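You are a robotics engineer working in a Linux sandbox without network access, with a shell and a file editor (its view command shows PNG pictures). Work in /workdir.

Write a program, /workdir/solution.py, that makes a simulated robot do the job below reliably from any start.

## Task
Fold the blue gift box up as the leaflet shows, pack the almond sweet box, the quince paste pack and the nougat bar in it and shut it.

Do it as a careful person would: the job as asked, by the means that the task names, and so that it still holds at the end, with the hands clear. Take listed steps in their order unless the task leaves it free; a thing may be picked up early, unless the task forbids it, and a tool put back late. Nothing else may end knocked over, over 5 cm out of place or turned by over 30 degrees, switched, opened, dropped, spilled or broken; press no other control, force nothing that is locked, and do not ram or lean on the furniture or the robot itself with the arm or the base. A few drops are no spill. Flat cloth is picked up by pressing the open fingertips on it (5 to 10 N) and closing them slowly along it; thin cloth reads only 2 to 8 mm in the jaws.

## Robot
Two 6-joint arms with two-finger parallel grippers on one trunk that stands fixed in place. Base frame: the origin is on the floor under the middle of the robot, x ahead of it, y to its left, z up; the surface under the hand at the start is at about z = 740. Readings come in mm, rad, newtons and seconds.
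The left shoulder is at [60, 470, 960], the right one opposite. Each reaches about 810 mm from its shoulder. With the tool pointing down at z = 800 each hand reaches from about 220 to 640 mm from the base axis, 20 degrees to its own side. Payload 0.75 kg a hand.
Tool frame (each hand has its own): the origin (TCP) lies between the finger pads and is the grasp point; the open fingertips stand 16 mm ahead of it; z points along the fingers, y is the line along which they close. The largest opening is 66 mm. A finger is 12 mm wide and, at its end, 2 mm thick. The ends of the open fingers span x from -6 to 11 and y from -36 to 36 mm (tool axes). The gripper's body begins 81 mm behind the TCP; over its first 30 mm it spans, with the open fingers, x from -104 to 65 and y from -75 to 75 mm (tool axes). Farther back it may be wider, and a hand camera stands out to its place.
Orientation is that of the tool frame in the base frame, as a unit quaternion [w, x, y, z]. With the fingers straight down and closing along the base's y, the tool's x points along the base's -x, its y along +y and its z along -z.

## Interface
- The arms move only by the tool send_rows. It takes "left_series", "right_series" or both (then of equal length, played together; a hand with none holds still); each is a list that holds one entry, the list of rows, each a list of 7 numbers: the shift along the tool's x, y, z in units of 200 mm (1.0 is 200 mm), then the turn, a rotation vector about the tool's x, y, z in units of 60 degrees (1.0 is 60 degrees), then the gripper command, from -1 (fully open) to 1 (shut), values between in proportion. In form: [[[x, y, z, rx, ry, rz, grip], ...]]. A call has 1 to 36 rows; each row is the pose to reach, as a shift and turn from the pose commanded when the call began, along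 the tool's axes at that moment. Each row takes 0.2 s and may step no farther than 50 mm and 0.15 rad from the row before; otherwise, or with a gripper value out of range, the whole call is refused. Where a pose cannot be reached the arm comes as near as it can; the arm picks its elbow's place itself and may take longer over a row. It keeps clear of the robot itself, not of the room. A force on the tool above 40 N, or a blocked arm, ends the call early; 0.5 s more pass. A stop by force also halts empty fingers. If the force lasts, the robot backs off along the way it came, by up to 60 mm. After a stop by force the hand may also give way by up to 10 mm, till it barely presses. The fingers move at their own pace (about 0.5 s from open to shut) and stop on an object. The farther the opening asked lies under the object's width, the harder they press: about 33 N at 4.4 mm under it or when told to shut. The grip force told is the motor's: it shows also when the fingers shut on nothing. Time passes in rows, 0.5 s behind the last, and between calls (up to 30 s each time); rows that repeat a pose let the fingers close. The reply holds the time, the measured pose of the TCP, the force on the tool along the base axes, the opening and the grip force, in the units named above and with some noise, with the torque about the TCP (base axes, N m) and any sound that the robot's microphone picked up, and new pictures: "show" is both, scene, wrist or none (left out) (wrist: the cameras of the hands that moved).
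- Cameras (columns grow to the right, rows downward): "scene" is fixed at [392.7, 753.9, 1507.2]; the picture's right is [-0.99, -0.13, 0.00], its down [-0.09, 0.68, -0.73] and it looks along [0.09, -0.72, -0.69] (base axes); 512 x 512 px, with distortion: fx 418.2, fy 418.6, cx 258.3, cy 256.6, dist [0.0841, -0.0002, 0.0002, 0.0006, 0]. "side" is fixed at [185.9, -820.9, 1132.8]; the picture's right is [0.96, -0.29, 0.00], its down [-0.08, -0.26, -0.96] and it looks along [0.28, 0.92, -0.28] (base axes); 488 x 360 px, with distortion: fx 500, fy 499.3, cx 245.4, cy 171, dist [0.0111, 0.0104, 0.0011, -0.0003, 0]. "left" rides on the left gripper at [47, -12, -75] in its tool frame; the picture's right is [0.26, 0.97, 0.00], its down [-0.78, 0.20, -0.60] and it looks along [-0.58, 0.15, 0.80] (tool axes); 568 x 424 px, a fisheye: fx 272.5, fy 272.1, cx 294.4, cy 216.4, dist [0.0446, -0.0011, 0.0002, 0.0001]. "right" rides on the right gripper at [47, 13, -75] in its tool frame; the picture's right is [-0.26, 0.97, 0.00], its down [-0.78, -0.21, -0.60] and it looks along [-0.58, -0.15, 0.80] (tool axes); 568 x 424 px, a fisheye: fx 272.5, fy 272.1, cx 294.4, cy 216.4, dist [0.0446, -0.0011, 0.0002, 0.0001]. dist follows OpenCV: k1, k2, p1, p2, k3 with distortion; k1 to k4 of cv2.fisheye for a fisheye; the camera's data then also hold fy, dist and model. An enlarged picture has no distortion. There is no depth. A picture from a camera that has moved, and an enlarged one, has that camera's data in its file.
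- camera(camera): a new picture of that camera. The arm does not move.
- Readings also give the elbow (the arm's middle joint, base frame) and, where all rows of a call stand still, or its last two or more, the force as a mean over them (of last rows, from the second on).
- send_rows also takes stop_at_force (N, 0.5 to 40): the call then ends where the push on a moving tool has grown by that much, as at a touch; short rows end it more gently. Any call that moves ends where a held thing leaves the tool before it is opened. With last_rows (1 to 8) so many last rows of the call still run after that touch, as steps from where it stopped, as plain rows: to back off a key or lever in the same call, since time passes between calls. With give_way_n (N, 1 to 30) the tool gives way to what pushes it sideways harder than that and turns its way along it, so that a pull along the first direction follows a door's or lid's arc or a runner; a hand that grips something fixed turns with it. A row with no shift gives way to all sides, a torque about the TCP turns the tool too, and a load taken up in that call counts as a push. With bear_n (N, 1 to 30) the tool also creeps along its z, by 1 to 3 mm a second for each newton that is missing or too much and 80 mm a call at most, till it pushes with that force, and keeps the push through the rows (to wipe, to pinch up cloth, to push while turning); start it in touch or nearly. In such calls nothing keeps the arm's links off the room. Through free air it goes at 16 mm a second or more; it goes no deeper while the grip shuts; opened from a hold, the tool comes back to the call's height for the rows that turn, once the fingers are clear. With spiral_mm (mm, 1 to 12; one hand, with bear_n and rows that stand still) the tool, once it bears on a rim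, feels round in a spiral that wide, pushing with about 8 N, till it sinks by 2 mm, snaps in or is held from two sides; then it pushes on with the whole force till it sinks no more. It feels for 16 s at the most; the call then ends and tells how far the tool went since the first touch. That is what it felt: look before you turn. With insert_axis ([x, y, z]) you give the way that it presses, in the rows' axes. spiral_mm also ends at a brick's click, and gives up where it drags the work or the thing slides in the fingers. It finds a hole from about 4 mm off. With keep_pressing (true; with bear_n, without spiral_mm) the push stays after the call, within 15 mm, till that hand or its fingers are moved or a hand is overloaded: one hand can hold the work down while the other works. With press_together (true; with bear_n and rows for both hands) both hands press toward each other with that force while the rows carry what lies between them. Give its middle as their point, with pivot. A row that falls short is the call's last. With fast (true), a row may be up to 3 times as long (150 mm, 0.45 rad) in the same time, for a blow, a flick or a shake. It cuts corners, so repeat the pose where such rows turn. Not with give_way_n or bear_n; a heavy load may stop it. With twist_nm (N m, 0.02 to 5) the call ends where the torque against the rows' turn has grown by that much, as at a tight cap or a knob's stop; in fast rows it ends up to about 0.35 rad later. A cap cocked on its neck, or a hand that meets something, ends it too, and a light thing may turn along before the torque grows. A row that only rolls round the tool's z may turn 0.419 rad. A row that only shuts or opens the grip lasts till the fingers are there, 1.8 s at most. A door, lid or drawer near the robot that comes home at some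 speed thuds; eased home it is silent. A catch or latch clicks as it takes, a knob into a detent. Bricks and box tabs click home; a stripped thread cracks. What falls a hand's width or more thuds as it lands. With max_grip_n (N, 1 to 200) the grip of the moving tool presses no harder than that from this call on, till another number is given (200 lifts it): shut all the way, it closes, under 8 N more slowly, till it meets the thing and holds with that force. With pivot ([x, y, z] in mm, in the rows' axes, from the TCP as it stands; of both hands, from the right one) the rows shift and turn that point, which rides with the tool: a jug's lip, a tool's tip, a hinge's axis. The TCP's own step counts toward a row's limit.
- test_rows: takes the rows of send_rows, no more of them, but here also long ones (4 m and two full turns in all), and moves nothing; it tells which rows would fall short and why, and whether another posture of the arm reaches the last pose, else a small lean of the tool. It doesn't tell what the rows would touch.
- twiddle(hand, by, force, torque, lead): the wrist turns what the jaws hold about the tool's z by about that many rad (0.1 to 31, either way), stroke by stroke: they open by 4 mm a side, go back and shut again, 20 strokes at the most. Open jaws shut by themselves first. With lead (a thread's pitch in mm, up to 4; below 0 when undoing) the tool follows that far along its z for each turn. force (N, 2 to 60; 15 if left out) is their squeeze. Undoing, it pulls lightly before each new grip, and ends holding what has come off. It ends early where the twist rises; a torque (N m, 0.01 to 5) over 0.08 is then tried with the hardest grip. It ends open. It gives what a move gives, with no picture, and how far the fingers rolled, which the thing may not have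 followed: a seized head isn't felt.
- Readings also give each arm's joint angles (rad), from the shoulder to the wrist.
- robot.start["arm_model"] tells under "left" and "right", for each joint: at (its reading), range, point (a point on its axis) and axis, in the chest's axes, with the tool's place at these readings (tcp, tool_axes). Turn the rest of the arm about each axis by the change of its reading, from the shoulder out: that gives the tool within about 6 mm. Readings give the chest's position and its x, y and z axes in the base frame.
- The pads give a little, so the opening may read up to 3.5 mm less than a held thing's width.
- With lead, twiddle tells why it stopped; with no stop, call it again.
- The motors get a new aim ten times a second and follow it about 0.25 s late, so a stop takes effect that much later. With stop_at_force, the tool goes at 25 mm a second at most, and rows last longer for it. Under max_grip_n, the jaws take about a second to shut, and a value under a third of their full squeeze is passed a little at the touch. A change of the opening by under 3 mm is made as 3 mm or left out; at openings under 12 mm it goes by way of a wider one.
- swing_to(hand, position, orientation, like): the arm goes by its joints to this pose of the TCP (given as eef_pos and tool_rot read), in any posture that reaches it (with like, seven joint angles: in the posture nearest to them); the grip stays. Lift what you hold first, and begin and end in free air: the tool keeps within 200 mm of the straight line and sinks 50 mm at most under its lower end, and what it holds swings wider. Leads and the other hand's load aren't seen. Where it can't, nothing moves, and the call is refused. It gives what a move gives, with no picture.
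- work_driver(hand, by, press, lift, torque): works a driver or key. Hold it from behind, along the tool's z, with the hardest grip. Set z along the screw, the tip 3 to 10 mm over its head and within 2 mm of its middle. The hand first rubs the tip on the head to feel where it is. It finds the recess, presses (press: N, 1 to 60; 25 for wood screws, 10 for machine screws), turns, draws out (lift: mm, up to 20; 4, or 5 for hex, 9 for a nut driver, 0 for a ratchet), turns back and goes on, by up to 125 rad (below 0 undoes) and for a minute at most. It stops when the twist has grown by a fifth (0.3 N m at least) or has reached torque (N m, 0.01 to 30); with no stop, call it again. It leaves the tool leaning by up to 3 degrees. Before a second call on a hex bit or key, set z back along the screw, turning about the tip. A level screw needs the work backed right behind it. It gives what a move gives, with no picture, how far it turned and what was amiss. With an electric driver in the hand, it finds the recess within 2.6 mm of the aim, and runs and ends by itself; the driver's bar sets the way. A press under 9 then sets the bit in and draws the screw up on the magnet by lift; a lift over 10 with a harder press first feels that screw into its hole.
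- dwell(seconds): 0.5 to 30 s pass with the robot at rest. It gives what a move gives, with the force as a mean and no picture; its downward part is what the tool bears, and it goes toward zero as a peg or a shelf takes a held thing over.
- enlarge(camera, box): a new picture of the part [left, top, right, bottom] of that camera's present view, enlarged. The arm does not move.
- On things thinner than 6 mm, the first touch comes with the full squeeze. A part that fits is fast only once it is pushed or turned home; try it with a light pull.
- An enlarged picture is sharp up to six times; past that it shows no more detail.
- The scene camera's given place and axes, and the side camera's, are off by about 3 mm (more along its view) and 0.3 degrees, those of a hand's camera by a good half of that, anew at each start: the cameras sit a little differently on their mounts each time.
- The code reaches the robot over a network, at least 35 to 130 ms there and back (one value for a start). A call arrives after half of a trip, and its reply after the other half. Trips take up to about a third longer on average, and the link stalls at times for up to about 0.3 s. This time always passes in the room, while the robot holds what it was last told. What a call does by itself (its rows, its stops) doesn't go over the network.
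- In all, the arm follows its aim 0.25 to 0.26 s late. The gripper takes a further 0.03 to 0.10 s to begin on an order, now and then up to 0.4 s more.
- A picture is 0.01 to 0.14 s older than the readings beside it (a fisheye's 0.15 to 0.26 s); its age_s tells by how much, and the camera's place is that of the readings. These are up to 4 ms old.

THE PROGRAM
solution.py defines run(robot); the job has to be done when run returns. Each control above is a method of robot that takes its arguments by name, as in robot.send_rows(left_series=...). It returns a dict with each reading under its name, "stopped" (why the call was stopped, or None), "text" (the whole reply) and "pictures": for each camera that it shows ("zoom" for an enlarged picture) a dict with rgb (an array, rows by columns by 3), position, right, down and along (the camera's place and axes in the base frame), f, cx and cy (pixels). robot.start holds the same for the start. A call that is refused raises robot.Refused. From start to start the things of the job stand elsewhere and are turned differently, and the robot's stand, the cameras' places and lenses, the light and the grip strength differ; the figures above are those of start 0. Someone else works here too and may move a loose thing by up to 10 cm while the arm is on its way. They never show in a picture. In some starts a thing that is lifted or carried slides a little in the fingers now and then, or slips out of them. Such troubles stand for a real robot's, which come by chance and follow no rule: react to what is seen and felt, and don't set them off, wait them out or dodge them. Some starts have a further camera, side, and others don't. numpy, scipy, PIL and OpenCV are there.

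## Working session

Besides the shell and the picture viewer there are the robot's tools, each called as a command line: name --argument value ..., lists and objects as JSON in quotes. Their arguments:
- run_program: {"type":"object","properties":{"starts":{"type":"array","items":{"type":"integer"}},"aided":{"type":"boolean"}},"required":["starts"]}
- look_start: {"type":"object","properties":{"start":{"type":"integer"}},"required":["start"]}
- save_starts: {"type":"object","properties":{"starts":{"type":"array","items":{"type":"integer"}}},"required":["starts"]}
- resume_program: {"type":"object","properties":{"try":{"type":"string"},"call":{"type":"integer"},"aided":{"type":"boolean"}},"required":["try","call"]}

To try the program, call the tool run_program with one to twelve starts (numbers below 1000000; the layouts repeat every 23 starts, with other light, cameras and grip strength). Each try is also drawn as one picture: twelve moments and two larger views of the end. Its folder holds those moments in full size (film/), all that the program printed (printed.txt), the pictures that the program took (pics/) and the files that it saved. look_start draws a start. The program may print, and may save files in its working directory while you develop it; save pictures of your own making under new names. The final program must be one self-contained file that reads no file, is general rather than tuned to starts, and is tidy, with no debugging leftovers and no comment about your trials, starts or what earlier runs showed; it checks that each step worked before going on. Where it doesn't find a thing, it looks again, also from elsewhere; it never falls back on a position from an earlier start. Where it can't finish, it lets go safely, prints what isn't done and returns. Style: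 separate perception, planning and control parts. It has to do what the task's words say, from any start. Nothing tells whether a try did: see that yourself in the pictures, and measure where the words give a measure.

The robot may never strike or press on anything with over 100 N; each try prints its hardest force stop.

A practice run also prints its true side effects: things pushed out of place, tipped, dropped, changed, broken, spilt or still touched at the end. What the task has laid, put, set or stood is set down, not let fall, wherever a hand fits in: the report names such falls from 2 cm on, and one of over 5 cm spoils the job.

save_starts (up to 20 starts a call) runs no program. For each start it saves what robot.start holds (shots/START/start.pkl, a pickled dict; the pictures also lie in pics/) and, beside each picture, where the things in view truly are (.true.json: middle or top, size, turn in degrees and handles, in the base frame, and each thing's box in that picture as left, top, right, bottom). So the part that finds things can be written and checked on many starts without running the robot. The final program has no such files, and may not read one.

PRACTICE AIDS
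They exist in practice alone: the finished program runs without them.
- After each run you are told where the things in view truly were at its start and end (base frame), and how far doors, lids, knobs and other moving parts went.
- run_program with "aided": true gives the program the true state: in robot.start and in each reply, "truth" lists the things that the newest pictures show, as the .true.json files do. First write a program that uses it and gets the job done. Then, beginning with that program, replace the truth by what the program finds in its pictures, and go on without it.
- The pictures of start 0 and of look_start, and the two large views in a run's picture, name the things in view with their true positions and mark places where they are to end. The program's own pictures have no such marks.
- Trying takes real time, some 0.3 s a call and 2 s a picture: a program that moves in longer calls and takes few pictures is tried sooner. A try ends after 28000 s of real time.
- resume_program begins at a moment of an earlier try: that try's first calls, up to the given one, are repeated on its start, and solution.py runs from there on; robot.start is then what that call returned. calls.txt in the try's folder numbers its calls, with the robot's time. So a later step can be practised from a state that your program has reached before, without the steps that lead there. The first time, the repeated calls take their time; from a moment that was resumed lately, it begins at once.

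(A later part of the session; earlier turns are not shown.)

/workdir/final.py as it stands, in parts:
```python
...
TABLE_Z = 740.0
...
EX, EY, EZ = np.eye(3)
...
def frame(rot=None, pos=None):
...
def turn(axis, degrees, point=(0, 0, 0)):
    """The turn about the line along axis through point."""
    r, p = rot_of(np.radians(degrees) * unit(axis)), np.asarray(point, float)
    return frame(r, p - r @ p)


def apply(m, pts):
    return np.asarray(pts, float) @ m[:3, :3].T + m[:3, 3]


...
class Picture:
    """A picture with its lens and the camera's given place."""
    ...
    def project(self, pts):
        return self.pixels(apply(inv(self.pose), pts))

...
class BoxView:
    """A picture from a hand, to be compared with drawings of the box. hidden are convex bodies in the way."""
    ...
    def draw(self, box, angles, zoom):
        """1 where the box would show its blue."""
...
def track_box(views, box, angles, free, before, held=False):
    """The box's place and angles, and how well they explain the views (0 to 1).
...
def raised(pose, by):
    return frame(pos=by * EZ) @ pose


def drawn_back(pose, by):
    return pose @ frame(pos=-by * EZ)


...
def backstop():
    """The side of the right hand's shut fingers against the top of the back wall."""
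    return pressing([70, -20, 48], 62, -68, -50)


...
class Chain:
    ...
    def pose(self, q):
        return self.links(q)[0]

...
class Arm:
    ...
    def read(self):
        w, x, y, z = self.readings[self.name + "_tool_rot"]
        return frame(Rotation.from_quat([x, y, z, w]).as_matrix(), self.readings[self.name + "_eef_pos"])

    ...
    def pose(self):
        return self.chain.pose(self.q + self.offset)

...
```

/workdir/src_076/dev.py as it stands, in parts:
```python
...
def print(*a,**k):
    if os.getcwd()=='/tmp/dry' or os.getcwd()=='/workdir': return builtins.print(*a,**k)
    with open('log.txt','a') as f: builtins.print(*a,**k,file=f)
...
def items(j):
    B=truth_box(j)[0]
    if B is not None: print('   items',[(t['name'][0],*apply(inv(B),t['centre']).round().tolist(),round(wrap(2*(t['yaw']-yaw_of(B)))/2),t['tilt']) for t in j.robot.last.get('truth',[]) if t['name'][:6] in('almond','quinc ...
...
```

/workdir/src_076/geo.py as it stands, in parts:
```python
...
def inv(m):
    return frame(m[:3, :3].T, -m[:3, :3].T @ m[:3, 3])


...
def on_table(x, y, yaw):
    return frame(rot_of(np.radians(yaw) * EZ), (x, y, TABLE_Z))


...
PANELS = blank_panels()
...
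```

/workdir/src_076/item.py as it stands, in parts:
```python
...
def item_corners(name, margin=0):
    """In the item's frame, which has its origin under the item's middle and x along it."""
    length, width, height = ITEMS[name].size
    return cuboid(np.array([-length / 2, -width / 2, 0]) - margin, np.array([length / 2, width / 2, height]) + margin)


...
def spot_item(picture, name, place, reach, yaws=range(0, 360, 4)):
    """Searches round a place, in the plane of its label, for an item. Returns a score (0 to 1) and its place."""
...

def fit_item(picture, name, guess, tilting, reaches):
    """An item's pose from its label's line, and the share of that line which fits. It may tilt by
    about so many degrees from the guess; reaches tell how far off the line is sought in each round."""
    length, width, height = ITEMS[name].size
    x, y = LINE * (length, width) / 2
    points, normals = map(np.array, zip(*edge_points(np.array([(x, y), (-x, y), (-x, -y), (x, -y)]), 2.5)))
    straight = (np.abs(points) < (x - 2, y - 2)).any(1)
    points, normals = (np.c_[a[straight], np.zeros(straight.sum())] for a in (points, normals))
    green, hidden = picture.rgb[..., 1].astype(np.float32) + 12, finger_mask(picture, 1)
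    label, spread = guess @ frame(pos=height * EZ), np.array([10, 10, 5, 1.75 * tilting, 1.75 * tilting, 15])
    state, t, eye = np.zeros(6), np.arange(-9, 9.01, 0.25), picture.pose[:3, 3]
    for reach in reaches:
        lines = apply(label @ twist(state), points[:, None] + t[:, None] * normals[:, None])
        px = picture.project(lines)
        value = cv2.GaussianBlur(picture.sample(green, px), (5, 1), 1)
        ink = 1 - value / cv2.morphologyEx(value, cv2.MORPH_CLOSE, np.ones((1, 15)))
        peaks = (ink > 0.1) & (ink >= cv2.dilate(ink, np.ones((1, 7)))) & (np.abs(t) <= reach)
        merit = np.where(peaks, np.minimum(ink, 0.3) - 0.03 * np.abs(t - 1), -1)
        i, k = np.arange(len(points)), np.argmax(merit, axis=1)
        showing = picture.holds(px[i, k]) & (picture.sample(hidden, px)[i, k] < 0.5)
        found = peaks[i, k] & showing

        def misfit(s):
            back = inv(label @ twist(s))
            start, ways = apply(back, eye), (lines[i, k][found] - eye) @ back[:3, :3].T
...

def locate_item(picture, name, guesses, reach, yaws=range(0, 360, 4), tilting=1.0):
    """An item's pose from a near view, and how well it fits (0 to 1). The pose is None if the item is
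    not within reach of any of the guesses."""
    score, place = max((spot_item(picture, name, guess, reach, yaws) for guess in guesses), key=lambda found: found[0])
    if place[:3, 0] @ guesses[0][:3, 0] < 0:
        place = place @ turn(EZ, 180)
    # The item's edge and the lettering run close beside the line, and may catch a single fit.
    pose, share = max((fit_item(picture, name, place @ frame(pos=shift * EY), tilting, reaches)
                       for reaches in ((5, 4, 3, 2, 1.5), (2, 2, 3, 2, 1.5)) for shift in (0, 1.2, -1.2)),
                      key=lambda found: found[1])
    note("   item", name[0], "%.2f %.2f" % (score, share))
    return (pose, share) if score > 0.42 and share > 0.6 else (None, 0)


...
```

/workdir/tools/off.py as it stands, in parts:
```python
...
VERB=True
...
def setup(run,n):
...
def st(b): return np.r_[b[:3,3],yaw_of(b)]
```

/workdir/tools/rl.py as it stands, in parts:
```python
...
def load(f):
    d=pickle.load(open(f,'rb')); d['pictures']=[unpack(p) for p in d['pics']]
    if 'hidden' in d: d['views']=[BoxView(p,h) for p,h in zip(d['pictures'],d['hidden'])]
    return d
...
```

```bash
cd /workdir; grep -l "backstop" runs/07[3-5]*/solution.py | tr '\n' ' '; for d in runs/074_start* ; do echo $d; cat $d/printed.txt | cut -c1-200; grep -E "pinch_tuck|lead_tuck_in|shut_lid" $d/trace.txt 2>/dev/null | cut -c1-150; done 2>&1 | head -170; grep -n "def pinch_tuck" -A48 runs/074_start3/solution.py; grep -n "def lead_tuck_in" -A30 runs/074_start3/solution.py
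```

```text
runs/074_start11/solution.py runs/074_start13/solution.py runs/074_start14/solution.py runs/074_start15/solution.py runs/074_start16/solution.py runs/074_start17/solution.py runs/074_start20/solution.py runs/074_start22/solution.py runs/074_start3/solution.py runs/074_start4/solution.py runs/074_start5/solution.py runs/074_start6/solution.py runs/075_start11/solution.py runs/075_start13/solution.py runs/075_start18/solution.py runs/075_start19/solution.py runs/075_start2/solution.py runs/075_start20/solution.py runs/075_start21/solution.py runs/075_start22/solution.py runs/075_start23/solution.py runs/075_start24/solution.py runs/075_start28/solution.py runs/075_start31/solution.py runs/074_start11
stage 4 ["TROUBLE could not fold the panel 'left outer'"]
runs/074_start13
stage 4 ["TROUBLE could not fold the panel 'left outer'"]
runs/074_start14
stage 8 ['Trying to roll the left inner wall in till its tabs click: stopped in row 2 (lef', 'Trying to pack the quince paste pack: stopped in row 1 (right hand): the held th']
#760 pinch_tuck:15 l [153 -13 199] e [-1 -1  1] F [11 -9  1] g60/0.1 dB [-2  5  0]  
#761 pinch_tuck:17 l [ 26 -11 153] e [-1  1  0] F [ 5 -3  4] g48/1.6 dB [-2  5  0]  lid=14 tuck=108
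#762 pinch_tuck:18 l [ 22 -13 141] e [-1 -1 -4] F [-9  3  3] g40/1.5 dB [-2  5  0]  lid=16 tuck=126
#763 lead_tuck_in:3 l [ -7 -11 118] e [3 1 3] F [ 4 -4  2] g37/1.1 dB [-15   4   0]  lid=30 tuck=137
#764 lead_tuck_in:5 l [-23 -11  84] e [4 1 4] F [1 0 6] g38/2.9 dB [-14   5   0]  lid=60 tuck=140
#765 lead_tuck_in:7 l [-29 -13  81] e [6 0 5] F [-3  5  3] g45/2.7 dB [-14   5   0]  back=91 lid=64 tuck=128
#766 lead_tuck_in:8 l [-39 -12  81] e [7 0 5] F [-1  3  4] g66/0.0 dB [-15   4   0]  tuck=105
#767 shut_lid:8 l [-45 -12  60] e [4 0 3] F [1 0 6] g66/0.1 dB [-15   4   0]  lid=87 tuck=92
#768 shut_lid:9 l [-46 -12  57] e [3 0 0] F [ 2 -1  9] g66/0.1 dB [-15   4   0]  lid=91 tuck=88
#770 shut_lid:11 l [-47 -12 107] e [2 0 0] F [ 1  0 -4] g66/0.1 dB [-17   5   0]  
runs/074_start15
stage 8 ["Trying to fold the panel 'lid': the box seems to have been moved"]
#806 pinch_tuck:15 l [153 -14 193] e [ 0 -2 -5] F [ 11 -10   2] g60/0.1 dB [-2  0  0]  
#807 pinch_tuck:17 l [ 27 -10 154] e [0 2 2] F [ 5 -3  4] g48/1.5 dB [-2  0  0]  lid=15 tuck=106
#808 pinch_tuck:18 l [ 22 -11 141] e [-1  1 -3] F [-8  4  4] g41/1.1 dB [-2  0  0]  lid=17 tuck=125
#809 lead_tuck_in:3 l [ -6 -10 119] e [5 2 4] F [ 5 -4  2] g37/1.5 dB [-14   0   0]  lid=29 tuck=136
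#810 lead_tuck_in:5 l [-23 -11  84] e [3 1 4] F [ 0 -1  5] g38/2.6 dB [-14   0   0]  back=91 lid=61 tuck=138
#811 lead_tuck_in:7 l [-30 -12  80] e [4 0 4] F [-3  5  4] g47/2.7 dB [-13   0   0]  lid=66 tuck=124
#812 lead_tuck_in:8 l [-40 -11  81] e [6 2 5] F [-3  4  3] g66/0.3 dB [-14   0  -1]  tuck=105
#813 shut_lid:8 l [-45 -11  62] e [4 1 5] F [1 0 6] g66/0.2 dB [-14   0  -1]  lid=87 tuck=93
#814 shut_lid:9 l [-46 -11  58] e [3 1 0] F [ 1 -1  9] g66/0.4 dB [-14   0  -1]  lid=91 tuck=88
#816 shut_lid:11 l [-47 -11 107] e [2 1 0] F [-1  1 -3] g66/0.1 dB [-15   2  -1]  
runs/074_start16
stage 8 []
#702 pinch_tuck:15 l [147 -12 202] e [1 0 3] F [13 -8  1] g60/0.1 dB [-5  0  0]  lid=-33
#703 pinch_tuck:17 l [ 26 -10 151] e [-1  2 -2] F [ 6 -2  4] g48/1.0 dB [-5  0  0]  lid=10 tuck=115
#704 pinch_tuck:18 l [ 21 -11 138] e [-2  1 -6] F [-8  3  3] g40/1.5 dB [-5  0  0]  lid=14 tuck=132
#705 lead_tuck_in:3 l [ -8 -11 117] e [3 2 2] F [ 4 -4  1] g37/0.9 dB [-17   0   0]  lid=26 tuck=139
#706 lead_tuck_in:5 l [-24 -11  83] e [3 1 4] F [0 0 7] g38/3.2 dB [-17   0   0]  lid=56 tuck=142
#707 lead_tuck_in:7 l [-31 -12  79] e [4 0 3] F [-3  3  5] g46/2.4 dB [-16   1   0]  lid=64 tuck=130
#708 lead_tuck_in:8 l [-40 -12  79] e [6 0 3] F [-2  4  3] g66/0.1 dB [-18   0   0]  tuck=106
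#709 shut_lid:8 l [-41 -12  71] e [ 7  0 14] F [-2  5 23] g66/0.0 dB [-18   0   0]  lid=72 tuck=104
#710 shut_lid:9 l [-41 -12  71] e [ 7  0 14] F [-3  6 36] g66/0.0 dB [-18   0   0]  
#712 shut_lid:11 l [-49 -12 105] e [-1  0 -2] F [-1  1 -3] g66/0.0 dB [-22   1   0]  lid=47 tuck=95
#729 pinch_tuck:12 r [ 66 -18  54] e [-1  0  0] F [-5 -6  2] g0/22.3 dB [ 1 -2 -1]  lid=43 tuck=81
#732 pinch_tuck:15 l [-18 -11 140] e [1 1 1] F [ 2 -1  3] g60/0.0 dB [ 1 -2 -1]  
#733 pinch_tuck:17 l [ -9 -11 126] e [-1  1 -4] F [-7  4  1] g48/1.3 dB [ 2 -2 -1]  lid=40 tuck=108
#734 pinch_tuck:18 l [ -9 -11 118] e [-1  1 -4] F [-2 -1  4] g40/0.4 dB [ 2 -2 -1]  lid=43 tuck=119
#735 pinch_tuck:22 r [ 95 -77  84] e [ 5 -2 -2] F [ 5  6 -4] g0/22.3 dB [12 -1 -3]  lid=45 tuck=108
#736 lead_tuck_in:3 l [ -8  -8 113] e [ 3  4 -2] F [ 6 -4 -2] g35/2.1 dB [14 -1 -2]  lid=49 tuck=113
#737 lead_tuck_in:5 l [-25 -10  80] e [2 2 0] F [1 0 4] g36/1.6 dB [13 -3 -1]  lid=71 tuck=108
#738 lead_tuck_in:7 l [-33 -11  77] e [2 1 1] F [-4  4  3] g47/0.8 dB [13 -3 -1]  lid=74 tuck=102
#739 lead_tuck_in:8 l [-43 -11  77] e [3 1 1] F [-2  5  2] g66/0.0 dB [11 -3 -1]  
#740 shut_lid:8 l [-45 -11  58] e [3 1 1] F [1 0 4] g66/0.1 dB [11 -3 -1]  lid=89 tuck=91
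#741 shut_lid:9 l [-47 -10  55] e [ 1  2 -2] F [ 3 -3 10] g66/0.1 dB [10 -4 -2]  lid=91 tuck=88
#743 shut_lid:11 l [-49 -12 106] e [-1  0 -1] F [ 0  0 -4] g66/0.0 dB [ 8 -2 -2]  
runs/074_start17
stage 8 ['Trying to pack the almond sweet box: the almond sweet box has been moved']
#733 pinch_tuck:15 l [151 -12 198] e [ 0 -1  0] F [11 -7  1] g60/0.0 dB [-3  1  0]  
#734 pinch_tuck:17 l [ 28 -10 153] e [1 2 1] F [ 6 -2  4] g48/1.8 dB [-3  1  0]  lid=12 tuck=111
#735 pinch_tuck:18 l [ 24 -11 142] e [ 0  1 -2] F [-3  0  5] g40/1.5 dB [-3  1  0]  lid=14 tuck=128
#736 lead_tuck_in:3 l [ -6 -10 117] e [4 2 2] F [ 4 -4  2] g38/1.4 dB [-15   1   0]  lid=28 tuck=138
#737 lead_tuck_in:5 l [-23 -11  82] e [4 1 3] F [-2  0  6] g38/3.0 dB [-15   1   0]  lid=59 tuck=140
#738 lead_tuck_in:7 l [-29 -12  79] e [6 0 4] F [-3  4  3] g47/3.0 dB [-14   1   0]  lid=64 tuck=128
#739 lead_tuck_in:8 l [-40 -11  81] e [6 1 5] F [-2  3  3] g66/2.2 dB [-15   1   0]  tuck=106
#740 shut_lid:8 l [-45 -11  61] e [3 1 4] F [ 0 -1  5] g66/0.2 dB [-15   1   0]  lid=86 tuck=93
#741 shut_lid:9 l [-46 -11  57] e [2 1 0] F [1 1 9] g66/1.5 dB [-16   1   0]  lid=91 tuck=88
#743 shut_lid:11 l [-47 -12 107] e [1 0 0] F [ 0  0 -4] g66/0.1 dB [-17   2   0]  
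runs/074_start20
stage 1 ["Trying to fold the panel 'front': the box seems to have been moved", 'TROUBLE the box cannot be brought to where the hands reach it']
runs/074_start22
stage 4 ["TROUBLE could not fold the panel 'left outer'"]
runs/074_start3
stage 8 ['Trying to pack the almond sweet box: the almond sweet box has been moved']
#791 pinch_tuck:15 l [152 -11 198] e [0 1 1] F [10 -8  1] g60/0.0 dB [-1  3  0]  
#792 pinch_tuck:17 l [ 27 -10 152] e [ 0  2 -1] F [ 6 -4  3] g48/0.4 dB [-1  3  0]  back=91 lid=10 tuck=105
#793 pinch_tuck:18 l [ 24 -10 140] e [ 0  2 -4] F [-8  4  3] g40/1.1 dB [-1  3  0]  lid=13 tuck=122
#794 lead_tuck_in:3 l [ -8 -10 117] e [2 2 3] F [ 4 -4  3] g37/0.7 dB [-13   3   0]  lid=30 tuck=133
#795 lead_tuck_in:5 l [-25 -11  82] e [2 1 2] F [-1  1  6] g37/3.1 dB [-13   3   1]  lid=60 tuck=136
#796 lead_tuck_in:7 l [-31 -12  80] e [4 0 4] F [-3  4  5] g45/3.1 dB [-12   2   1]  lid=64 tuck=122
#797 lead_tuck_in:8 l [-39 -12  80] e [7 0 4] F [-1  4  3] g66/1.4 dB [-12   2   1]  tuck=105
#798 shut_lid:8 l [-45 -11  60] e [3 1 3] F [1 0 5] g66/0.7 dB [-12   2   1]  lid=85 tuck=94
#799 shut_lid:9 l [-48  -9  53] e [ 1  3 -4] F [ 2 -1  7] g66/1.1 dB [-13   3   1]  lid=91 tuck=88
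#801 shut_lid:11 l [-49 -11 107] e [0 1 0] F [ 0  0 -3] g66/0.0 dB [-14   4   0]  
runs/074_start4
stage 8 ['Trying to pack the quince paste pack: stopped in row 2 (right hand): the held th']
#726 pinch_tuck:15 l [152 -12 199] e [0 0 1] F [13 -9  1] g60/0.1 dB [-1  3  0]  
#727 pinch_tuck:17 l [ 26 -10 153] e [0 2 0] F [ 6 -2  4] g48/1.1 dB [-1  3  0]  lid=15 tuck=110
#728 pinch_tuck:18 l [ 21 -12 140] e [-2  0 -4] F [-9  4  2] g41/1.1 dB [5 2 2]  lid=19 tuck=120
#729 lead_tuck_in:3 l [ -8 -11 118] e [2 1 3] F [ 5 -5  2] g36/1.7 dB [-7  2  2]  lid=34 tuck=133
#730 lead_tuck_in:5 l [-26 -13  82] e [ 1 -1  3] F [-1  0  6] g36/3.3 dB [-7  2  2]  lid=65
#731 lead_tuck_in:7 l [-32 -13  79] e [ 2 -1  3] F [-3  4  3] g45/2.8 dB [-6  2  2]  lid=70 tuck=115
#732 lead_tuck_in:8 l [-41 -11  79] e [5 1 3] F [-2  4  3] g66/0.1 dB [-7  2  2]  tuck=104
#733 shut_lid:8 l [-45 -12  61] e [4 0 3] F [ 1 -1  5] g66/0.0 dB [-7  2  2]  lid=88 tuck=91
#734 shut_lid:9 l [-46 -11  57] e [3 1 0] F [ 2  0 12] g66/0.1 dB [-7  2  2]  lid=91 tuck=88
#736 shut_lid:11 l [-48  -9 107] e [1 3 0] F [ 0  1 -3] g66/0.0 dB [-8  4  1]  
runs/074_start5
stage 7 ["Trying to fold the panel 'lid': the box seems to have been moved", 'TROUBLE the box cannot be made out']
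#701 pinch_tuck:15 l [151 -12 201] e [2 0 2] F [12 -8  2] g60/0.0 dB [-4  2  0]  
#702 pinch_tuck:17 l [ 25 -13 153] e [-2  0  0] F [ 5 -4  4] g48/1.5 dB [-4  2  0]  lid=13 tuck=111
#703 pinch_tuck:18 l [ 21 -12 140] e [-2  0 -4] F [-7  2  3] g40/1.5 dB [-4  2  0]  lid=16 tuck=128
#706 shut_lid:8 l [-33 -14  75] e [15 -1 18] F [ 0  4 24] g66/1.8 dB [-50   0   1]  lid=25 tuck=98
#707 shut_lid:9 l [-33 -14  75] e [15 -1 18] F [ 1  3 31] g66/2.0 dB [-50   0   1]  
#709 shut_lid:11 l [-48 -11 105] e [ 1  1 -2] F [ 1  0 -3] g66/0.1 dB [-66   2   1] t1 lid=7 tuck=79
runs/074_start6
stage 8 []
#723 pinch_tuck:15 l [153 -13 199] e [ 1 -1  0] F [ 7 -5  2] g60/0.1 dB [-2  5  0]  
#724 pinch_tuck:17 l [ 27 -12 152] e [ 0  0 -1] F [ 4 -3  5] g48/1.9 dB [-2  5  0]  back=91 lid=16 tuck=114
#725 pinch_tuck:18 l [ 23 -14 137] e [ 0 -2 -7] F [-8  4  3] g40/1.0 dB [-1  4  0]  lid=14 tuck=129
#726 lead_tuck_in:3 l [ -8 -12 116] e [3 0 1] F [ 5 -5  2] g35/2.0 dB [-13   4   0]  lid=31 tuck=140
#727 lead_tuck_in:5 l [-25 -13  81] e [ 2 -1  2] F [-1  0  6] g36/2.4 dB [-13   4   0]  lid=64
#728 lead_tuck_in:7 l [-30 -14  79] e [ 5 -2  3] F [-4  5  4] g45/3.8 dB [-12   4   1]  lid=68 tuck=127
#729 lead_tuck_in:8 l [-39 -14  79] e [ 7 -2  2] F [-1  4  3] g66/0.3 dB [-13   4   0]  tuck=104
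#730 shut_lid:8 l [-44 -13  59] e [ 4 -1  2] F [ 1 -1  6] g66/0.9 dB [-14   4   0]  lid=90 tuck=89
#731 shut_lid:9 l [-44 -13  58] e [ 4 -1  1] F [ 1  0 12] g66/0.6 dB [-14   4   0]  
#733 shut_lid:11 l [-47 -12 105] e [ 1  0 -2] F [ 0  1 -4] g66/0.0 dB [-14   5   0]  
1872:    def pinch_tuck(self):
1873-        """Bends the tuck, and takes the corner between it and the lid in the jaws. Returns the lid's angle.
1874-
1875-        The push on the tuck slides the box unless the lid is nearly upright, or the other hand stops it.
1876-        """
1877-        lid, tuck = self.angles["lid"], self.angles["tuck"]
1878-        at = np.clip(lid + 8, 14, 40)
1879-        lean = at - 31
1880-        start = (lid - 4, tuck - 14, np.interp(lid, [-34, -18, 10, 55], [19, -2, -14, 0]), 60, 0)
1881-        bent = (np.interp(lid, [-28, 0, 48], [-14, 14, 46]), max(68, tuck), np.interp(lid, [10, 55], [-10, 8]), 60, 2)
1882-        square, acute = (np.clip(lid + 3, at - 9, at + 2), 85, lean + 3, 60, 3), (at - 2, 105, lean + 3, 48, 4)
1883-        if lid > 10:
1884-            self.approach(self.right, drawn_back(self.box @ backstop(), 70), self.box @ backstop(), 0)
1885-            self.holder = self.right
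1886-        pose = self.box @ on_tuck(*start[:-1])
1887-        self.approach(self.left, raised(pose, 30), pose, 60)
1888-        self.angles.update(lid=90, tuck=90)
1889-        self.lead_lid(on_tuck, start, bent, square, acute)
1890-        self.lead_lid(on_tuck, acute, (at, 117, lean, 40, 4.5), stay=3, max_grip_n=10)
1891-        if self.holder is None:
1892-            self.box = self.box @ frame(pos=12 * EX)
1893-        else:
1894-            self.right.move(drawn_back(self.right.goal, 70))
1895-            self.holder = None
1896-        return at
1897-
1898-    def lead_tuck_in(self):
1899-        """Turns the pinched corner down till the tuck is in the box; pinched harder if it lands on the wall."""
1900-        at = self.pinch_tuck()
1901-        self.lead_lid(on_lid, (at, at - 31, 37, 4.5), (45, 14, 37, 2))
1902-        for gap in (37, 32):
1903-            self.lead_lid(on_lid, (45, 14, gap, 2), (58, 27, gap, 1), (72, 37, gap, 0))
1904-            if (self.left.pose - self.left.goal)[2, 3] < 9:
1905-                self.lead_lid(on_lid, (72, 37, gap, 0), (77, 22, 46, 0), max_grip_n=200)
1906-                self.lead_lid(on_lid, (77, 22, 46, 0), (78, 12, 66, 0))
1907-                return
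1908-            self.lead_lid(on_lid, (72, 37, gap, 0), (58, 27, gap, 1), (45, 14, gap, 2))
1909-        raise Mishap("the lid catches on something")
1910-
1911-    def shut_lid(self):
1912-        arm = self.left
1913-        self.make_room(arm)
1914-        if self.angles["lid"] < 68:
1915-            self.lead_tuck_in()
1916-        else:
1917-            self.fly(arm, self.box @ on_lid(60, 12, 66), gap=FULL_GAP)
1918-            self.angles.update(lid=90, tuck=90)
1919-        self.lead_lid(on_lid, (78, 12, 66, 0), (93, 12, 66, 0))
1920-        arm.move(arm.goal, push=-6 * EZ)
1898:    def lead_tuck_in(self):
1899-        """Turns the pinched corner down till the tuck is in the box; pinched harder if it lands on the wall."""
1900-        at = self.pinch_tuck()
1901-        self.lead_lid(on_lid, (at, at - 31, 37, 4.5), (45, 14, 37, 2))
1902-        for gap in (37, 32):
1903-            self.lead_lid(on_lid, (45, 14, gap, 2), (58, 27, gap, 1), (72, 37, gap, 0))
1904-            if (self.left.pose - self.left.goal)[2, 3] < 9:
1905-                self.lead_lid(on_lid, (72, 37, gap, 0), (77, 22, 46, 0), max_grip_n=200)
1906-                self.lead_lid(on_lid, (77, 22, 46, 0), (78, 12, 66, 0))
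1907-                return
1908-            self.lead_lid(on_lid, (72, 37, gap, 0), (58, 27, gap, 1), (45, 14, gap, 2))
1909-        raise Mishap("the lid catches on something")
1910-
1911-    def shut_lid(self):
1912-        arm = self.left
1913-        self.make_room(arm)
1914-        if self.angles["lid"] < 68:
1915-            self.lead_tuck_in()
1916-        else:
1917-            self.fly(arm, self.box @ on_lid(60, 12, 66), gap=FULL_GAP)
1918-            self.angles.update(lid=90, tuck=90)
1919-        self.lead_lid(on_lid, (78, 12, 66, 0), (93, 12, 66, 0))
1920-        arm.move(arm.goal, push=-6 * EZ)
1921-        self.link.wait(SETTING_TIME)
1922-        arm.move(raised(arm.goal, 50))
1923-        self.park(self.right)
1924-
1925-    def inspect(self, name, place):
1926-        """An item's pose from a close look at a place, or None if it is not near there."""
1927-        arm, size = self.right, ITEMS[name].size
1928-        for pose in item_views(arm.chain, place, size, box_points(self.box, self.angles))[:3]:
```

```bash
cd /workdir; cat > /tmp/b.py <<'E'
exec(open('/workdir/tools/off.py').read())
arms,pic,ks=setup('076',107)
for k in (898,925,951): 
    b=pic(k,0).tool@inv(drawn_back(backstop(),70)); print(k,st(b))
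A={k:90.0 for k in PANELS}; A[list(PANELS)[0]]=0; A.update({'lid':-32,'tuck':49,'left wing':95,'right wing':98})
box=on_table(352.6,104.5,-10.8); free=['lid','tuck','left wing','right wing']
ims=[]
for a,b in((891,894),(918,921),(944,947)):
    vs=[BoxView(pic(a)),BoxView(pic(b))]
    E=dict(A); E.update(lid=90,tuck=90); before={k:A[k] for k in('lid','tuck')}
    box,A,s=track_box(vs,box,E,free,before); print(a,st(box),{k:round(A[k]) for k in free},s)
    for v in vs:
        im=v.picture.rgb[...,::-1].copy(); dr=v.draw(box,A,1); e=cv2.morphologyEx(dr,cv2.MORPH_GRADIENT,np.ones((2,2),np.uint8))>0; im[e]=(0,0,255); ims.append(im)
    v=BoxView(pic({891:898,918:925,944:951}[a],0)); im=v.picture.rgb[...,::-1].copy(); dr=v.draw(box,A,1); e=cv2.morphologyEx(dr,cv2.MORPH_GRADIENT,np.ones((2,2),np.uint8))>0; im[e]=(0,0,255); ims.append(im)
cv2.imwrite('view/m.png',np.vstack([np.hstack(ims[i:i+3]) for i in range(0,len(ims),3)]))
E
python3 /tmp/b.py; grep -n "^PANELS" -B42 -A12 src/geo.py | cut -c1-170
```

```text
cal [2.8 0.8 1.9 2.7 4.2 1.9 3.  1.6 1.3 2.3 2.1 1.4 3.  2.1] [305.8 140.   -9.3] {'left': array([-0.8,  0.2,  0.1, -1.2,  1.3, -1. ]), 'right': array([-0.3,  0.1, -0.4,  2. , -0.3,  1.5])}
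898 [390.7 101.3 738.3  -6.2]
925 [421.6  93.8 740.  -14.4]
951 [454.1  78.6 739.6 -24.3]
891 [387.8 100.9 740.   -7. ] {'lid': 45, 'tuck': 56, 'left wing': 96, 'right wing': 98} 0.8784773
918 [421.6  92.9 740.  -14.8] {'lid': 45, 'tuck': 56, 'left wing': 96, 'right wing': 98} 0.9168103
944 [450.9  78.1 740.  -23.9] {'lid': 47, 'tuck': 56, 'left wing': 95, 'right wing': 98} 0.92167014
107-    return np.hypot(np.linalg.norm((a - b)[:2, 3]), 150 * np.radians(wrap(yaw_of(a) - yaw_of(b))))
108-
109-
110-# ---------------------------------------------------------------- geometry: the box
111-# Box frame: origin on the table under the middle of the floor panel, x towards
112-# the lid, y to the left. Outlines are those of the flat blank; each starts and
113-# ends on the panel's crease.
114-CARD = 3.0
115-
116-
117-def blank_panels():
118-    """name -> (parent, point on the crease, its direction, outline)."""
119-    def both(half):
120-        return half + [(x, -y) for x, y in half[::-1]]
121-
122-    def corner(cx, cy, r, start, stop, n):
123-        return [(cx + r * cd(a), cy + r * sd(a)) for a in np.linspace(start, stop, n)]
124-
125-    ear = [(60, 85), (60, 134), (63.6, 138), (101.3, 138), (115.5, 113.3), (117, 85)]
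126-    wing = [(123, 77.5), (125, 87), (130, 97), (138, 106), (150, 118), (168.7, 131.3),
127-            (203.7, 131.3), (222.7, 77.5)]
128-    panels = {
129-        "floor": (None, (0, 0), EX, both([(-56.5, 88), (56.5, 88)])),
130-        "front": ("floor", (-56.5, 0), EY, both([(-56.5, 85.5), (-119.3, 85.5)]
131-                                                + corner(-119.3, 0, 10, 90, 18, 3))),
132-        "back": ("floor", (56.5, 0), -EY, both([(56.5, 85.5), (120, 85.5)])),
133-        "lid": ("back", (120, 0), -EY, both([(120, 77.5), (230, 77.5)])),
134-        "tuck": ("lid", (230, 0), -EY, both([(230, 73)] + corner(262.4, 49, 24, 90, 0, 5))),
135-    }
136-    for hand, s in SIDE.items():
137-        def add(name, parent, y, outline):
138-            panels[f"{hand} {name}"] = (parent, (0, s * y), s * EX, [(u, s * v) for u, v in outline])
139-        add("front ear", "front", 85, [(-u, v) for u, v in ear])
140-        add("back ear", "back", 85, ear)
141-        add("outer", "floor", 88, [(-57.7, 88), (-57.7, 151.5), (57.7, 151.5), (57.7, 88)])
142-        add("rim", f"{hand} outer", 151.5, [(-53.6, 151.5), (-53.6, 158), (53.6, 158), (53.6, 151.5)])
143-        add("inner", f"{hand} rim", 158, [(-53.6, 158), (-50.7, 220), (50.7, 220), (53.6, 158)])
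144-        add("wing", "lid", 77.5, wing)
145-    return {name: (parent, np.array([*point, CARD / 2]), axis, np.array(outline, float))
146-            for name, (parent, point, axis, outline) in panels.items()}
147-
148-
149:PANELS = blank_panels()
150-
151-
152-def fold(angles):
153-    """name -> the motion that takes that panel from the flat blank to its folded place."""
154-    out = {}
155-    for name, (parent, point, axis, _) in PANELS.items():
156-        a = angles.get(name, 0.0)
157-        out[name] = np.eye(4) if parent is None else out[parent] @ turn(axis, a, point) if a else out[parent]
158-    return out
159-
160-
161-def box_points(box, angles):
```

View /workdir/view/m.png

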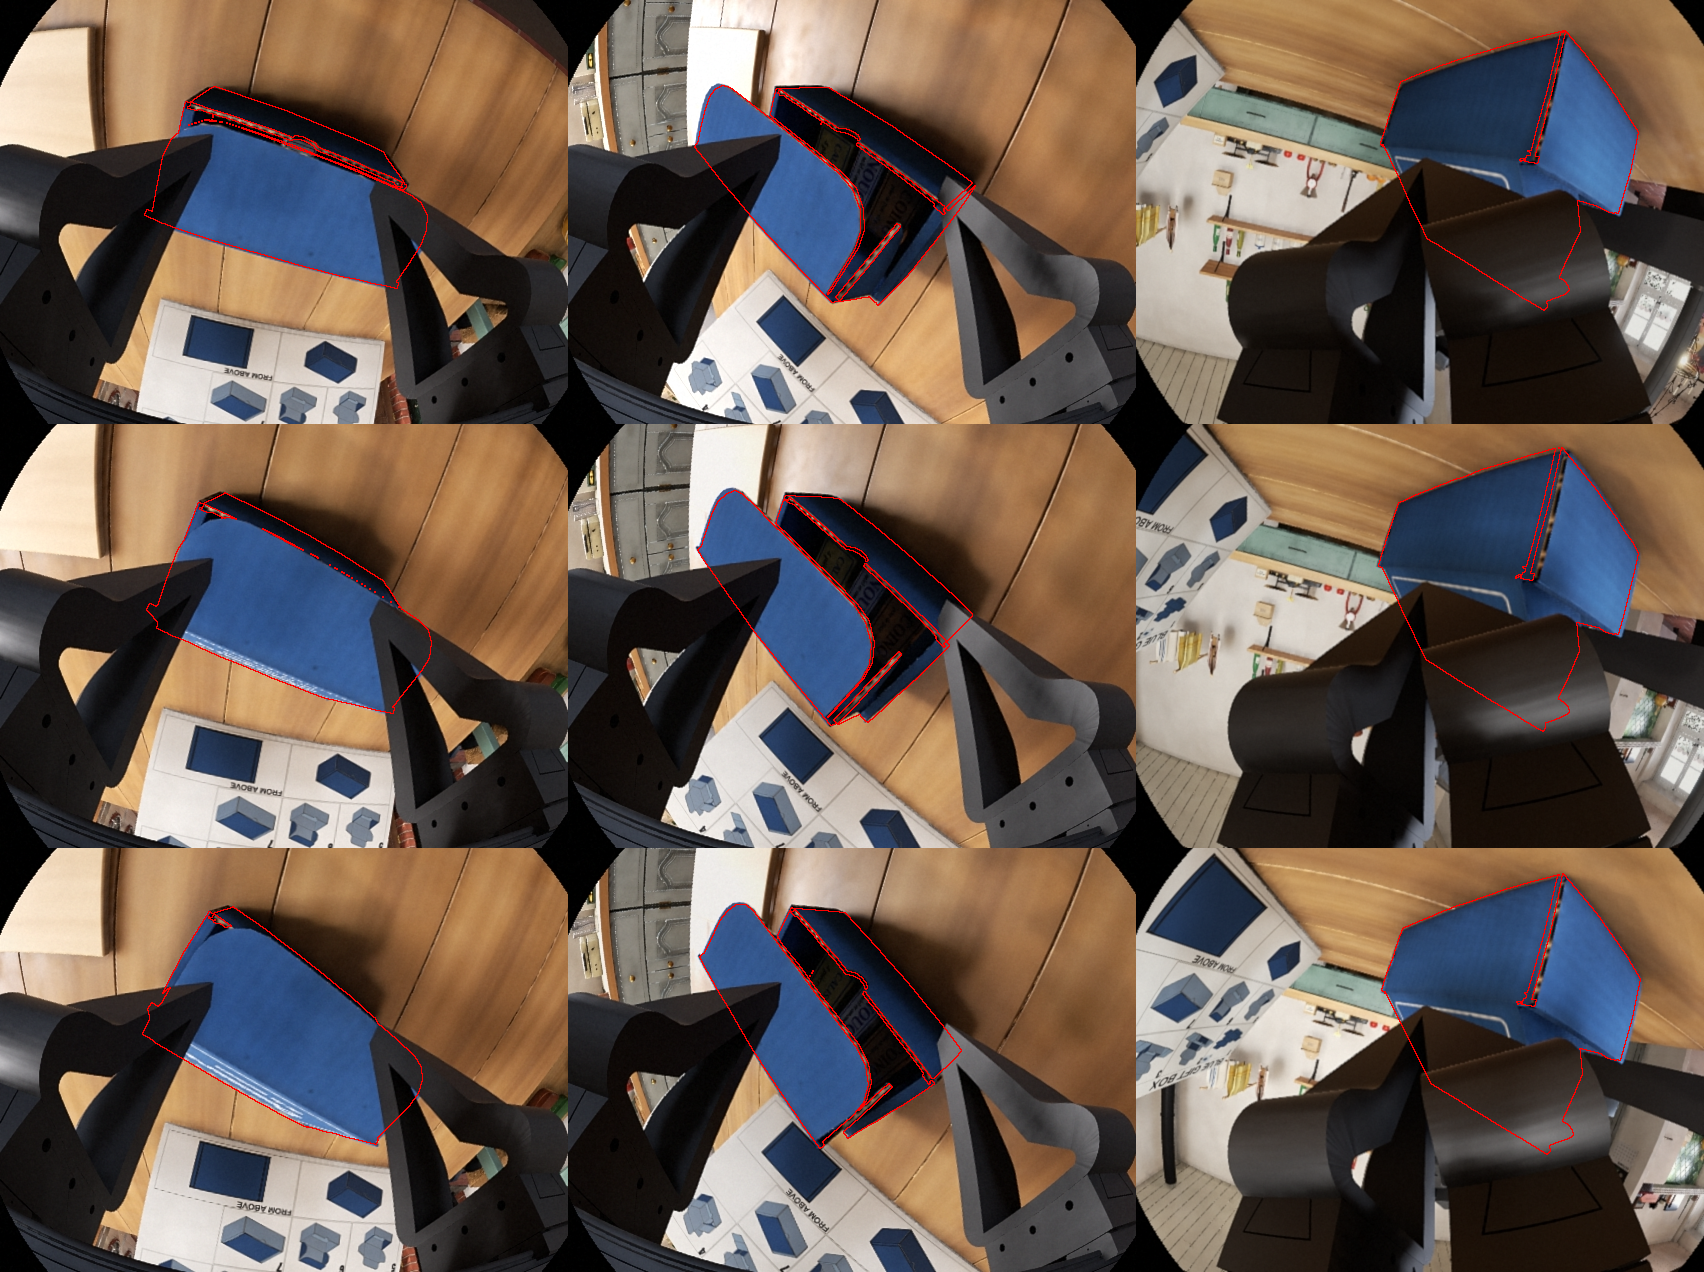

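```bash
cd /workdir; sed -n 120,137p src/dev.py; cat tools/it1.py; ls runs/075_start11 | sed 's/_[0-9]*.pkl//' | sort | uniq -c; grep -h "hold_front\|take" runs/075_start*/trace.txt | grep -o "g[0-9]*/" | sort | uniq -c; nproc
```

```text
def begin(robot):
    if STATE is None:
        j=Job(Proxy(robot)); j.cams={k:{**v,'rgb':np.zeros(v['rgb'].shape[:2]+(0,))} for k,v in robot.start['pictures'].items() if k in('scene','side')}; j.stage=0; return j
    n,st,arms,start,rd=pickle.loads(base64.b64decode(STATE)); p=Proxy(robot,n); p.start={**rd,**robot.start,**start}
    j=Job(p); j.link.clicks=st.pop('clicks'); j.__dict__.update(st); j.holder=j.holder and getattr(j,j.holder)
    for h in arms: getattr(j,h).__dict__.update(arms[h])
    SEEN.update(j.angles)
    return j
def stages(j,upto=99):
    for i,(what,stage) in enumerate(j.stages()):
        if j.stage<=i<upto: j.stage=i; stage(); j.stage=i+1; print('==',i,'t=%.0f'%j.readings['time_s'])
def run(robot):
    global JOB
    j=JOB=begin(robot)
    try: experiment(j)
    except Trouble as e: print('TROUBLE',e)
    except Exception: print('TROUBLE exception',traceback.format_exc()[-70:].replace('\n',' ')); print(traceback.format_exc()[-900:])
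    if os.path.exists('log.txt'): builtins.print('stage',j.stage,[l[:80] for l in open('log.txt').read().splitlines() if l.startswith(('TROUBLE','Trace','Trying'))][-2:])
exec(open('/workdir/tools/rl.py').read().split("if __name__")[0])
from multiprocessing import Pool
cv2.setNumThreads(1); R=[]
def note(*a): R.append(a[2])
def one(f):
    d=load(f); p=d['pictures'][0]; out=[]
    for name,(P,tilt) in d['items'].items():
        c=apply(P,[0,0,18]); dist=np.linalg.norm(c-p.pose[:3,3]); px=p.project(apply(P,item_corners(name)))
        if tilt>3 or dist>215 or not p.holds(px[:],-8).all() or (p.sample(finger_mask(p,1),px[None])>.5).sum()>1: continue
        q=locate_item(p,name,[P@frame(pos=[5,-4,0])],25)
        s=R[-1]; sat=(p.sample(p.rgb,p.project(apply(P,np.mgrid[-30:31:3,-14:15:3,18:19].reshape(3,-1).T))[None]).min(-1)>215).mean()
        out.append((f[9:],name[0],int(dist),s,round(sat,2),None if q is None else round(np.linalg.norm((q-P)[:2,3]),1)))
    return out
if __name__=='__main__':
    O=sum(Pool(2).map(one,sorted(glob.glob('runs/07[1-9]_start*/item_*.pkl'))),[])
    for o in O:
        if o[-1] is None or o[-1]>5 or o[4]>.03: print(*o)
    print(len(O),'min score',sorted(o[3] for o in O)[:12])
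      1 calls.txt
      1 film
      1 film.png
     27 glance
     16 item
      1 log.txt
     38 look
      1 pics
      1 printed.txt
      1 solution.py
     38 state
      1 trace.txt
     54 g2/
      1 g29/
      1 g3/
     41 g30/
      1 g31/
      1 g33/
     65 g34/
     48 g56/
     22 g60/
     11 g66/
2
```

```bash
cd /workdir; cat x/f1.py | head -60; python3 - <<'E'
import pickle,glob
f=sorted(glob.glob('/workdir/runs/075_start20/item_*.pkl')); print(len(f))
d=pickle.load(open(f[0],'rb')); print({k:(type(v).__name__) for k,v in d.items()}); print(d.get('args'))
E
grep -h "item\|far" runs/075_start20/log.txt | tr '\n' ';' | cut -c1-1500; ls -l --time-style=full-iso runs/076_start106/solution.py runs/076_start106/printed.txt runs/075_start11/printed.txt final.py solution.py
```

```text
_alook=Arm.look
def alook(a):
    p=_alook(a)
    if a.name=='right' and JOB.stage==5: record(JOB,'item',[p])
    return p
Arm.look=alook
_pack=Steps.pack
def pack(j,name): _pack(j,name); items(j)
Steps.pack=pack
def experiment(j):
    trace('shut_lid')
    try: stages(j); j.clear_hands()
    except (Trouble,Mishap) as e: print('TROUBLE',e); j.give_up()
    shot(j,'scene',r=130)
31
{'pics': 'list', 'box': 'ndarray', 'known': 'dict', 'items': 'dict'}
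None
   far a 0.38;   far a 0.64;   item a 0.69 1.00;   item a 0.78 1.00;   item a 0.62 0.82;   items [('a', 5.0, -37.0, 12.0, 0, 0), ('q', -265.0, -295.0, 21.0, 15, 0), ('n', -293.0, -220.0, 22.0, 25, 0)];   far q 0.65;   item q 0.67 1.00;   item q 0.68 1.00;   item q 0.64 0.93;   items [('a', 5.0, -37.0, 12.0, 0, 0), ('q', 2.0, 42.0, 12.0, 1, 0), ('n', -292.0, -219.0, 22.0, 25, 0)];   far n 0.54;   item n 0.57 0.71;   item n 0.50 0.17;   item n 0.50 0.73;   far n 0.52;   item n 0.58 0.71;   item n 0.50 0.17;   item n 0.50 0.73;   far n 0.55;   item n 0.57 0.71;   item n 0.50 0.17;   item n 0.49 0.74;   far n 0.55;   item n 0.57 0.71;   item n 0.50 0.20;   item n 0.48 0.73;   far n 0.53;   item n 0.57 0.71;   item n 0.49 0.70;
-rw-r--r-- 1 agent agent 103934 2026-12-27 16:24:30.976917225 +0000 final.py
-rw-r--r-- 1 agent agent    167 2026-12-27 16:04:07.829035013 +0000 runs/075_start11/printed.txt
-rw-r--r-- 1 agent agent    175 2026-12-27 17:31:46.204798866 +0000 runs/076_start106/printed.txt
-rw-r--r-- 1 agent agent 103934 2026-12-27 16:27:42.822173353 +0000 runs/076_start106/solution.py
-rw-r--r-- 1 agent agent 103934 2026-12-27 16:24:30.976641068 +0000 solution.py
```

```bash
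cd /workdir; cat > /tmp/mk.py <<'E'
exec(open('/workdir/tools/off.py').read()); VERB=False
__name__='x'; exec(open('/workdir/tools/rl.py').read().split("exec(open('/workdir/tools/lib.py').read())")[1].split("if __name__")[0])
cases=[]
def ok(p,name,P):
    c=apply(P,[0,0,18]); dist=np.linalg.norm(c-p.pose[:3,3]); px=p.project(apply(P,item_corners(name)))
    aimed=np.linalg.norm(apply(inv(p.tool),c)[:2])<32
    return aimed and dist<215 and P[2,3]<756 and P[1,3]<-40, dist
for f in sorted(glob.glob('runs/07[45]_start*/item_*.pkl')):
    d=load(f); p=d['pictures'][0]
    for name,(P,tilt) in d['items'].items():
        o,dist=ok(p,name,P)
        if o and tilt<3: cases.append((f[5:-4],name,{**p.__dict__},P,dist))
print(len(cases))
arms,pic,ks=setup('076',110); P=raised(on_table(596.3,-272,55),12.5)
for k in ks:
    if 660<k<770:
        p=pic(k,48); o,dist=ok(p,'nougat bar',P)
        if p.hand=='right' and o: cases.append((f'076_110/{k}','nougat bar',{**p.__dict__},P,dist))
print(len(cases)); pickle.dump(cases,open('/tmp/cases.pkl','wb'))
E
python3 /tmp/mk.py
cat > /tmp/ev.py <<'E'
exec(open('/workdir/tools/off.py').read()); VERB=False
from multiprocessing import Pool
cv2.setNumThreads(1)
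cases=pickle.load(open('/tmp/cases.pkl','rb'))
def pic(d): p=Picture.__new__(Picture); p.__dict__.update(d); return p
def spots(c):
    f,name,d,P,dist=c; p=pic(d); rng=np.random.default_rng(1); G=P@frame(pos=[*rng.normal(0,3,2),0])@turn(EZ,rng.normal(0,2))
    return [spot_item(p,name,raised(G,TABLE_Z+h-G[2,3]),30,[*range(-12,13,4),*range(168,193,4)]) for h in (12,0)]
if __name__=='__main__':
    S=Pool(2).map(spots,cases); pickle.dump(S,open('/tmp/spots.pkl','wb'))
E
time python3 /tmp/ev.py
cat > /tmp/ev2.py <<'E'
exec(open('/tmp/ev.py').read().split("if __name__")[0])
S=pickle.load(open('/tmp/spots.pkl','rb'))
src=open('/workdir/src/item.py').read()
def variant(*subs):
    s=src[src.index('def fit_item'):src.index('def locate_item')]
    for a,b in subs: assert a in s; s=s.replace(a,b)
    ns=dict(globals()); exec(s,ns); return ns['fit_item']
V={'old':variant(),'t.05':variant(('ink > 0.1','ink > 0.05'))}
def one(i):
    f,name,d,P,dist=cases[i]; p=pic(d); out={}
    for k,fit in V.items():
        r=[]
        for score,place in S[i]:
            if place[:3,0]@P[:3,0]<0: place=place@turn(EZ,180)
            r.append((score,*max((fit(p,name,place@frame(pos=s*EY),1.0,re) for re in ((5,4,3,2,1.5),(2,2,3,2,1.5)) for s in (0,1.2,-1.2)),key=lambda x:x[1])))
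        for kk,b in (('score',max(r,key=lambda x:x[0])),('share',max(r,key=lambda x:x[2]))):
            out[k,kk]=(b[0],b[2],np.linalg.norm((b[1]-P)[:2,3]),(b[1]-P)[2,3])
    return out
if __name__=='__main__':
    O=Pool(2).map(one,range(len(cases)))
    for k in O[0]:
        a=np.array([o[k] for o in O]); f=(a[:,0]>.42)&(a[:,1]>.6); bad=(np.abs(a[:,3])>6)|(a[:,2]>9)
        print(k,'found',f.sum(),'of',len(a),'sure',(f&(a[:,1]>.8)).sum(),'bad',(f&bad).sum(),'bad sure',(f&bad&(a[:,1]>.8)).sum())
    for c,o in zip(cases,O):
        if any(v[1]<.8 or abs(v[3])>6 or v[2]>9 for v in o.values()): print(c[0],c[1][0],round(c[4]),' | '.join('%.2f %.2f %.0f %+.0f'%v for v in o.values()))
E
time python3 /tmp/ev2.py
```

```text
86
cal [2.4 1.6 1.3 1.6 0.9 2.  1.6 2.1 2.5 2.4 2.5 1.2 2.8 1.9] [345.9 144.1   2.4] {'left': array([-0.1, -0.1,  0.1,  0.4, -0.1, -1.9]), 'right': array([-0.6, -0.3,  0.3,  1. ,  0.7, -3. ])}
102
('old', 'score') found 97 of 102 sure 77 bad 4 bad sure 0
('old', 'share') found 98 of 102 sure 78 bad 6 bad sure 0
('t.05', 'score') found 100 of 102 sure 88 bad 4 bad sure 0
('t.05', 'share') found 100 of 102 sure 88 bad 4 bad sure 0
075_start13/item_0614 q 113 0.38 0.01 59 +1 | 0.34 0.21 26 -12 | 0.38 0.05 57 +1 | 0.34 0.22 26 -12
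075_start13/item_0652 n 115 0.58 0.71 1 +1 | 0.49 0.72 1 +1 | 0.58 0.73 1 +2 | 0.58 0.73 1 +2
075_start18/item_0567 q 152 0.49 0.56 13 +1 | 0.49 0.56 13 +1 | 0.49 0.54 13 +1 | 0.49 0.54 13 +1
075_start18/item_0602 n 152 0.55 0.71 2 +2 | 0.55 0.71 2 +2 | 0.55 0.78 2 +2 | 0.55 0.78 2 +2
075_start20/item_0582 n 168 0.58 0.79 8 +2 | 0.46 0.82 8 +1 | 0.58 0.94 8 +2 | 0.58 0.94 8 +2
075_start20/item_0608 n 168 0.58 0.79 8 +2 | 0.58 0.79 8 +2 | 0.58 0.96 8 +2 | 0.58 0.96 8 +2
075_start21/item_0591 a 109 0.60 0.76 4 +1 | 0.60 0.76 4 +1 | 0.60 0.82 4 +1 | 0.60 0.82 4 +1
075_start21/item_0626 q 107 0.44 0.76 4 +0 | 0.44 0.76 4 +0 | 0.44 0.87 4 +0 | 0.44 0.87 4 +0
075_start21/item_0655 n 147 0.59 0.72 4 +1 | 0.59 0.72 4 +1 | 0.59 0.80 4 +0 | 0.59 0.80 4 +0
075_start21/item_0658 n 112 0.50 0.65 4 +1 | 0.50 0.65 4 +1 | 0.50 0.72 4 +1 | 0.50 0.72 4 +1
076_110/670 n 155 0.55 0.60 2 +1 | 0.55 0.60 2 +1 | 0.55 0.73 2 +1 | 0.55 0.73 2 +1
076_110/673 n 156 0.58 0.66 9 -14 | 0.58 0.66 9 -14 | 0.58 0.76 6 +13 | 0.58 0.76 6 +13
076_110/676 n 155 0.58 0.62 1 +1 | 0.45 0.67 12 -0 | 0.58 0.83 1 +1 | 0.58 0.83 1 +1
076_110/680 n 130 0.60 0.79 1 +1 | 0.60 0.79 1 +1 | 0.60 0.82 1 +1 | 0.60 0.82 1 +1
076_110/698 n 155 0.59 0.63 2 +1 | 0.59 0.63 2 +1 | 0.59 0.78 1 +1 | 0.59 0.78 1 +1
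076_110/701 n 156 0.59 0.68 9 -15 | 0.59 0.68 9 -15 | 0.59 0.78 6 +14 | 0.59 0.78 6 +14
076_110/704 n 156 0.60 0.63 1 +1 | 0.49 0.71 1 -0 | 0.60 0.87 1 +1 | 0.60 0.87 1 +1
076_110/726 n 155 0.55 0.57 2 +1 | 0.55 0.57 2 +1 | 0.55 0.73 2 +1 | 0.55 0.73 2 +1
076_110/729 n 155 0.60 0.71 6 +13 | 0.60 0.71 6 +13 | 0.60 0.74 6 +14 | 0.60 0.74 6 +14
076_110/732 n 156 0.61 0.70 0 +1 | 0.49 0.74 1 -0 | 0.61 0.84 1 +1 | 0.61 0.84 1 +1
076_110/735 n 130 0.61 0.79 1 +1 | 0.61 0.79 1 +1 | 0.61 0.87 1 +1 | 0.61 0.87 1 +1
076_110/753 n 155 0.54 0.61 2 +1 | 0.54 0.61 2 +1 | 0.54 0.73 2 +1 | 0.54 0.73 2 +1
076_110/756 n 155 0.60 0.70 6 +13 | 0.60 0.70 6 +13 | 0.60 0.76 6 +14 | 0.60 0.76 6 +14
076_110/759 n 157 0.57 0.57 1 +1 | 0.47 0.63 10 -1 | 0.57 0.84 1 +1 | 0.57 0.84 1 +1
076_110/763 n 130 0.55 0.76 1 +1 | 0.55 0.76 1 +1 | 0.55 0.79 1 +1 | 0.55 0.79 1 +1
real	0m4.796s
user	0m7.527s
sys	0m0.408s

real	0m36.397s
user	1m4.068s
sys	0m3.400s
```

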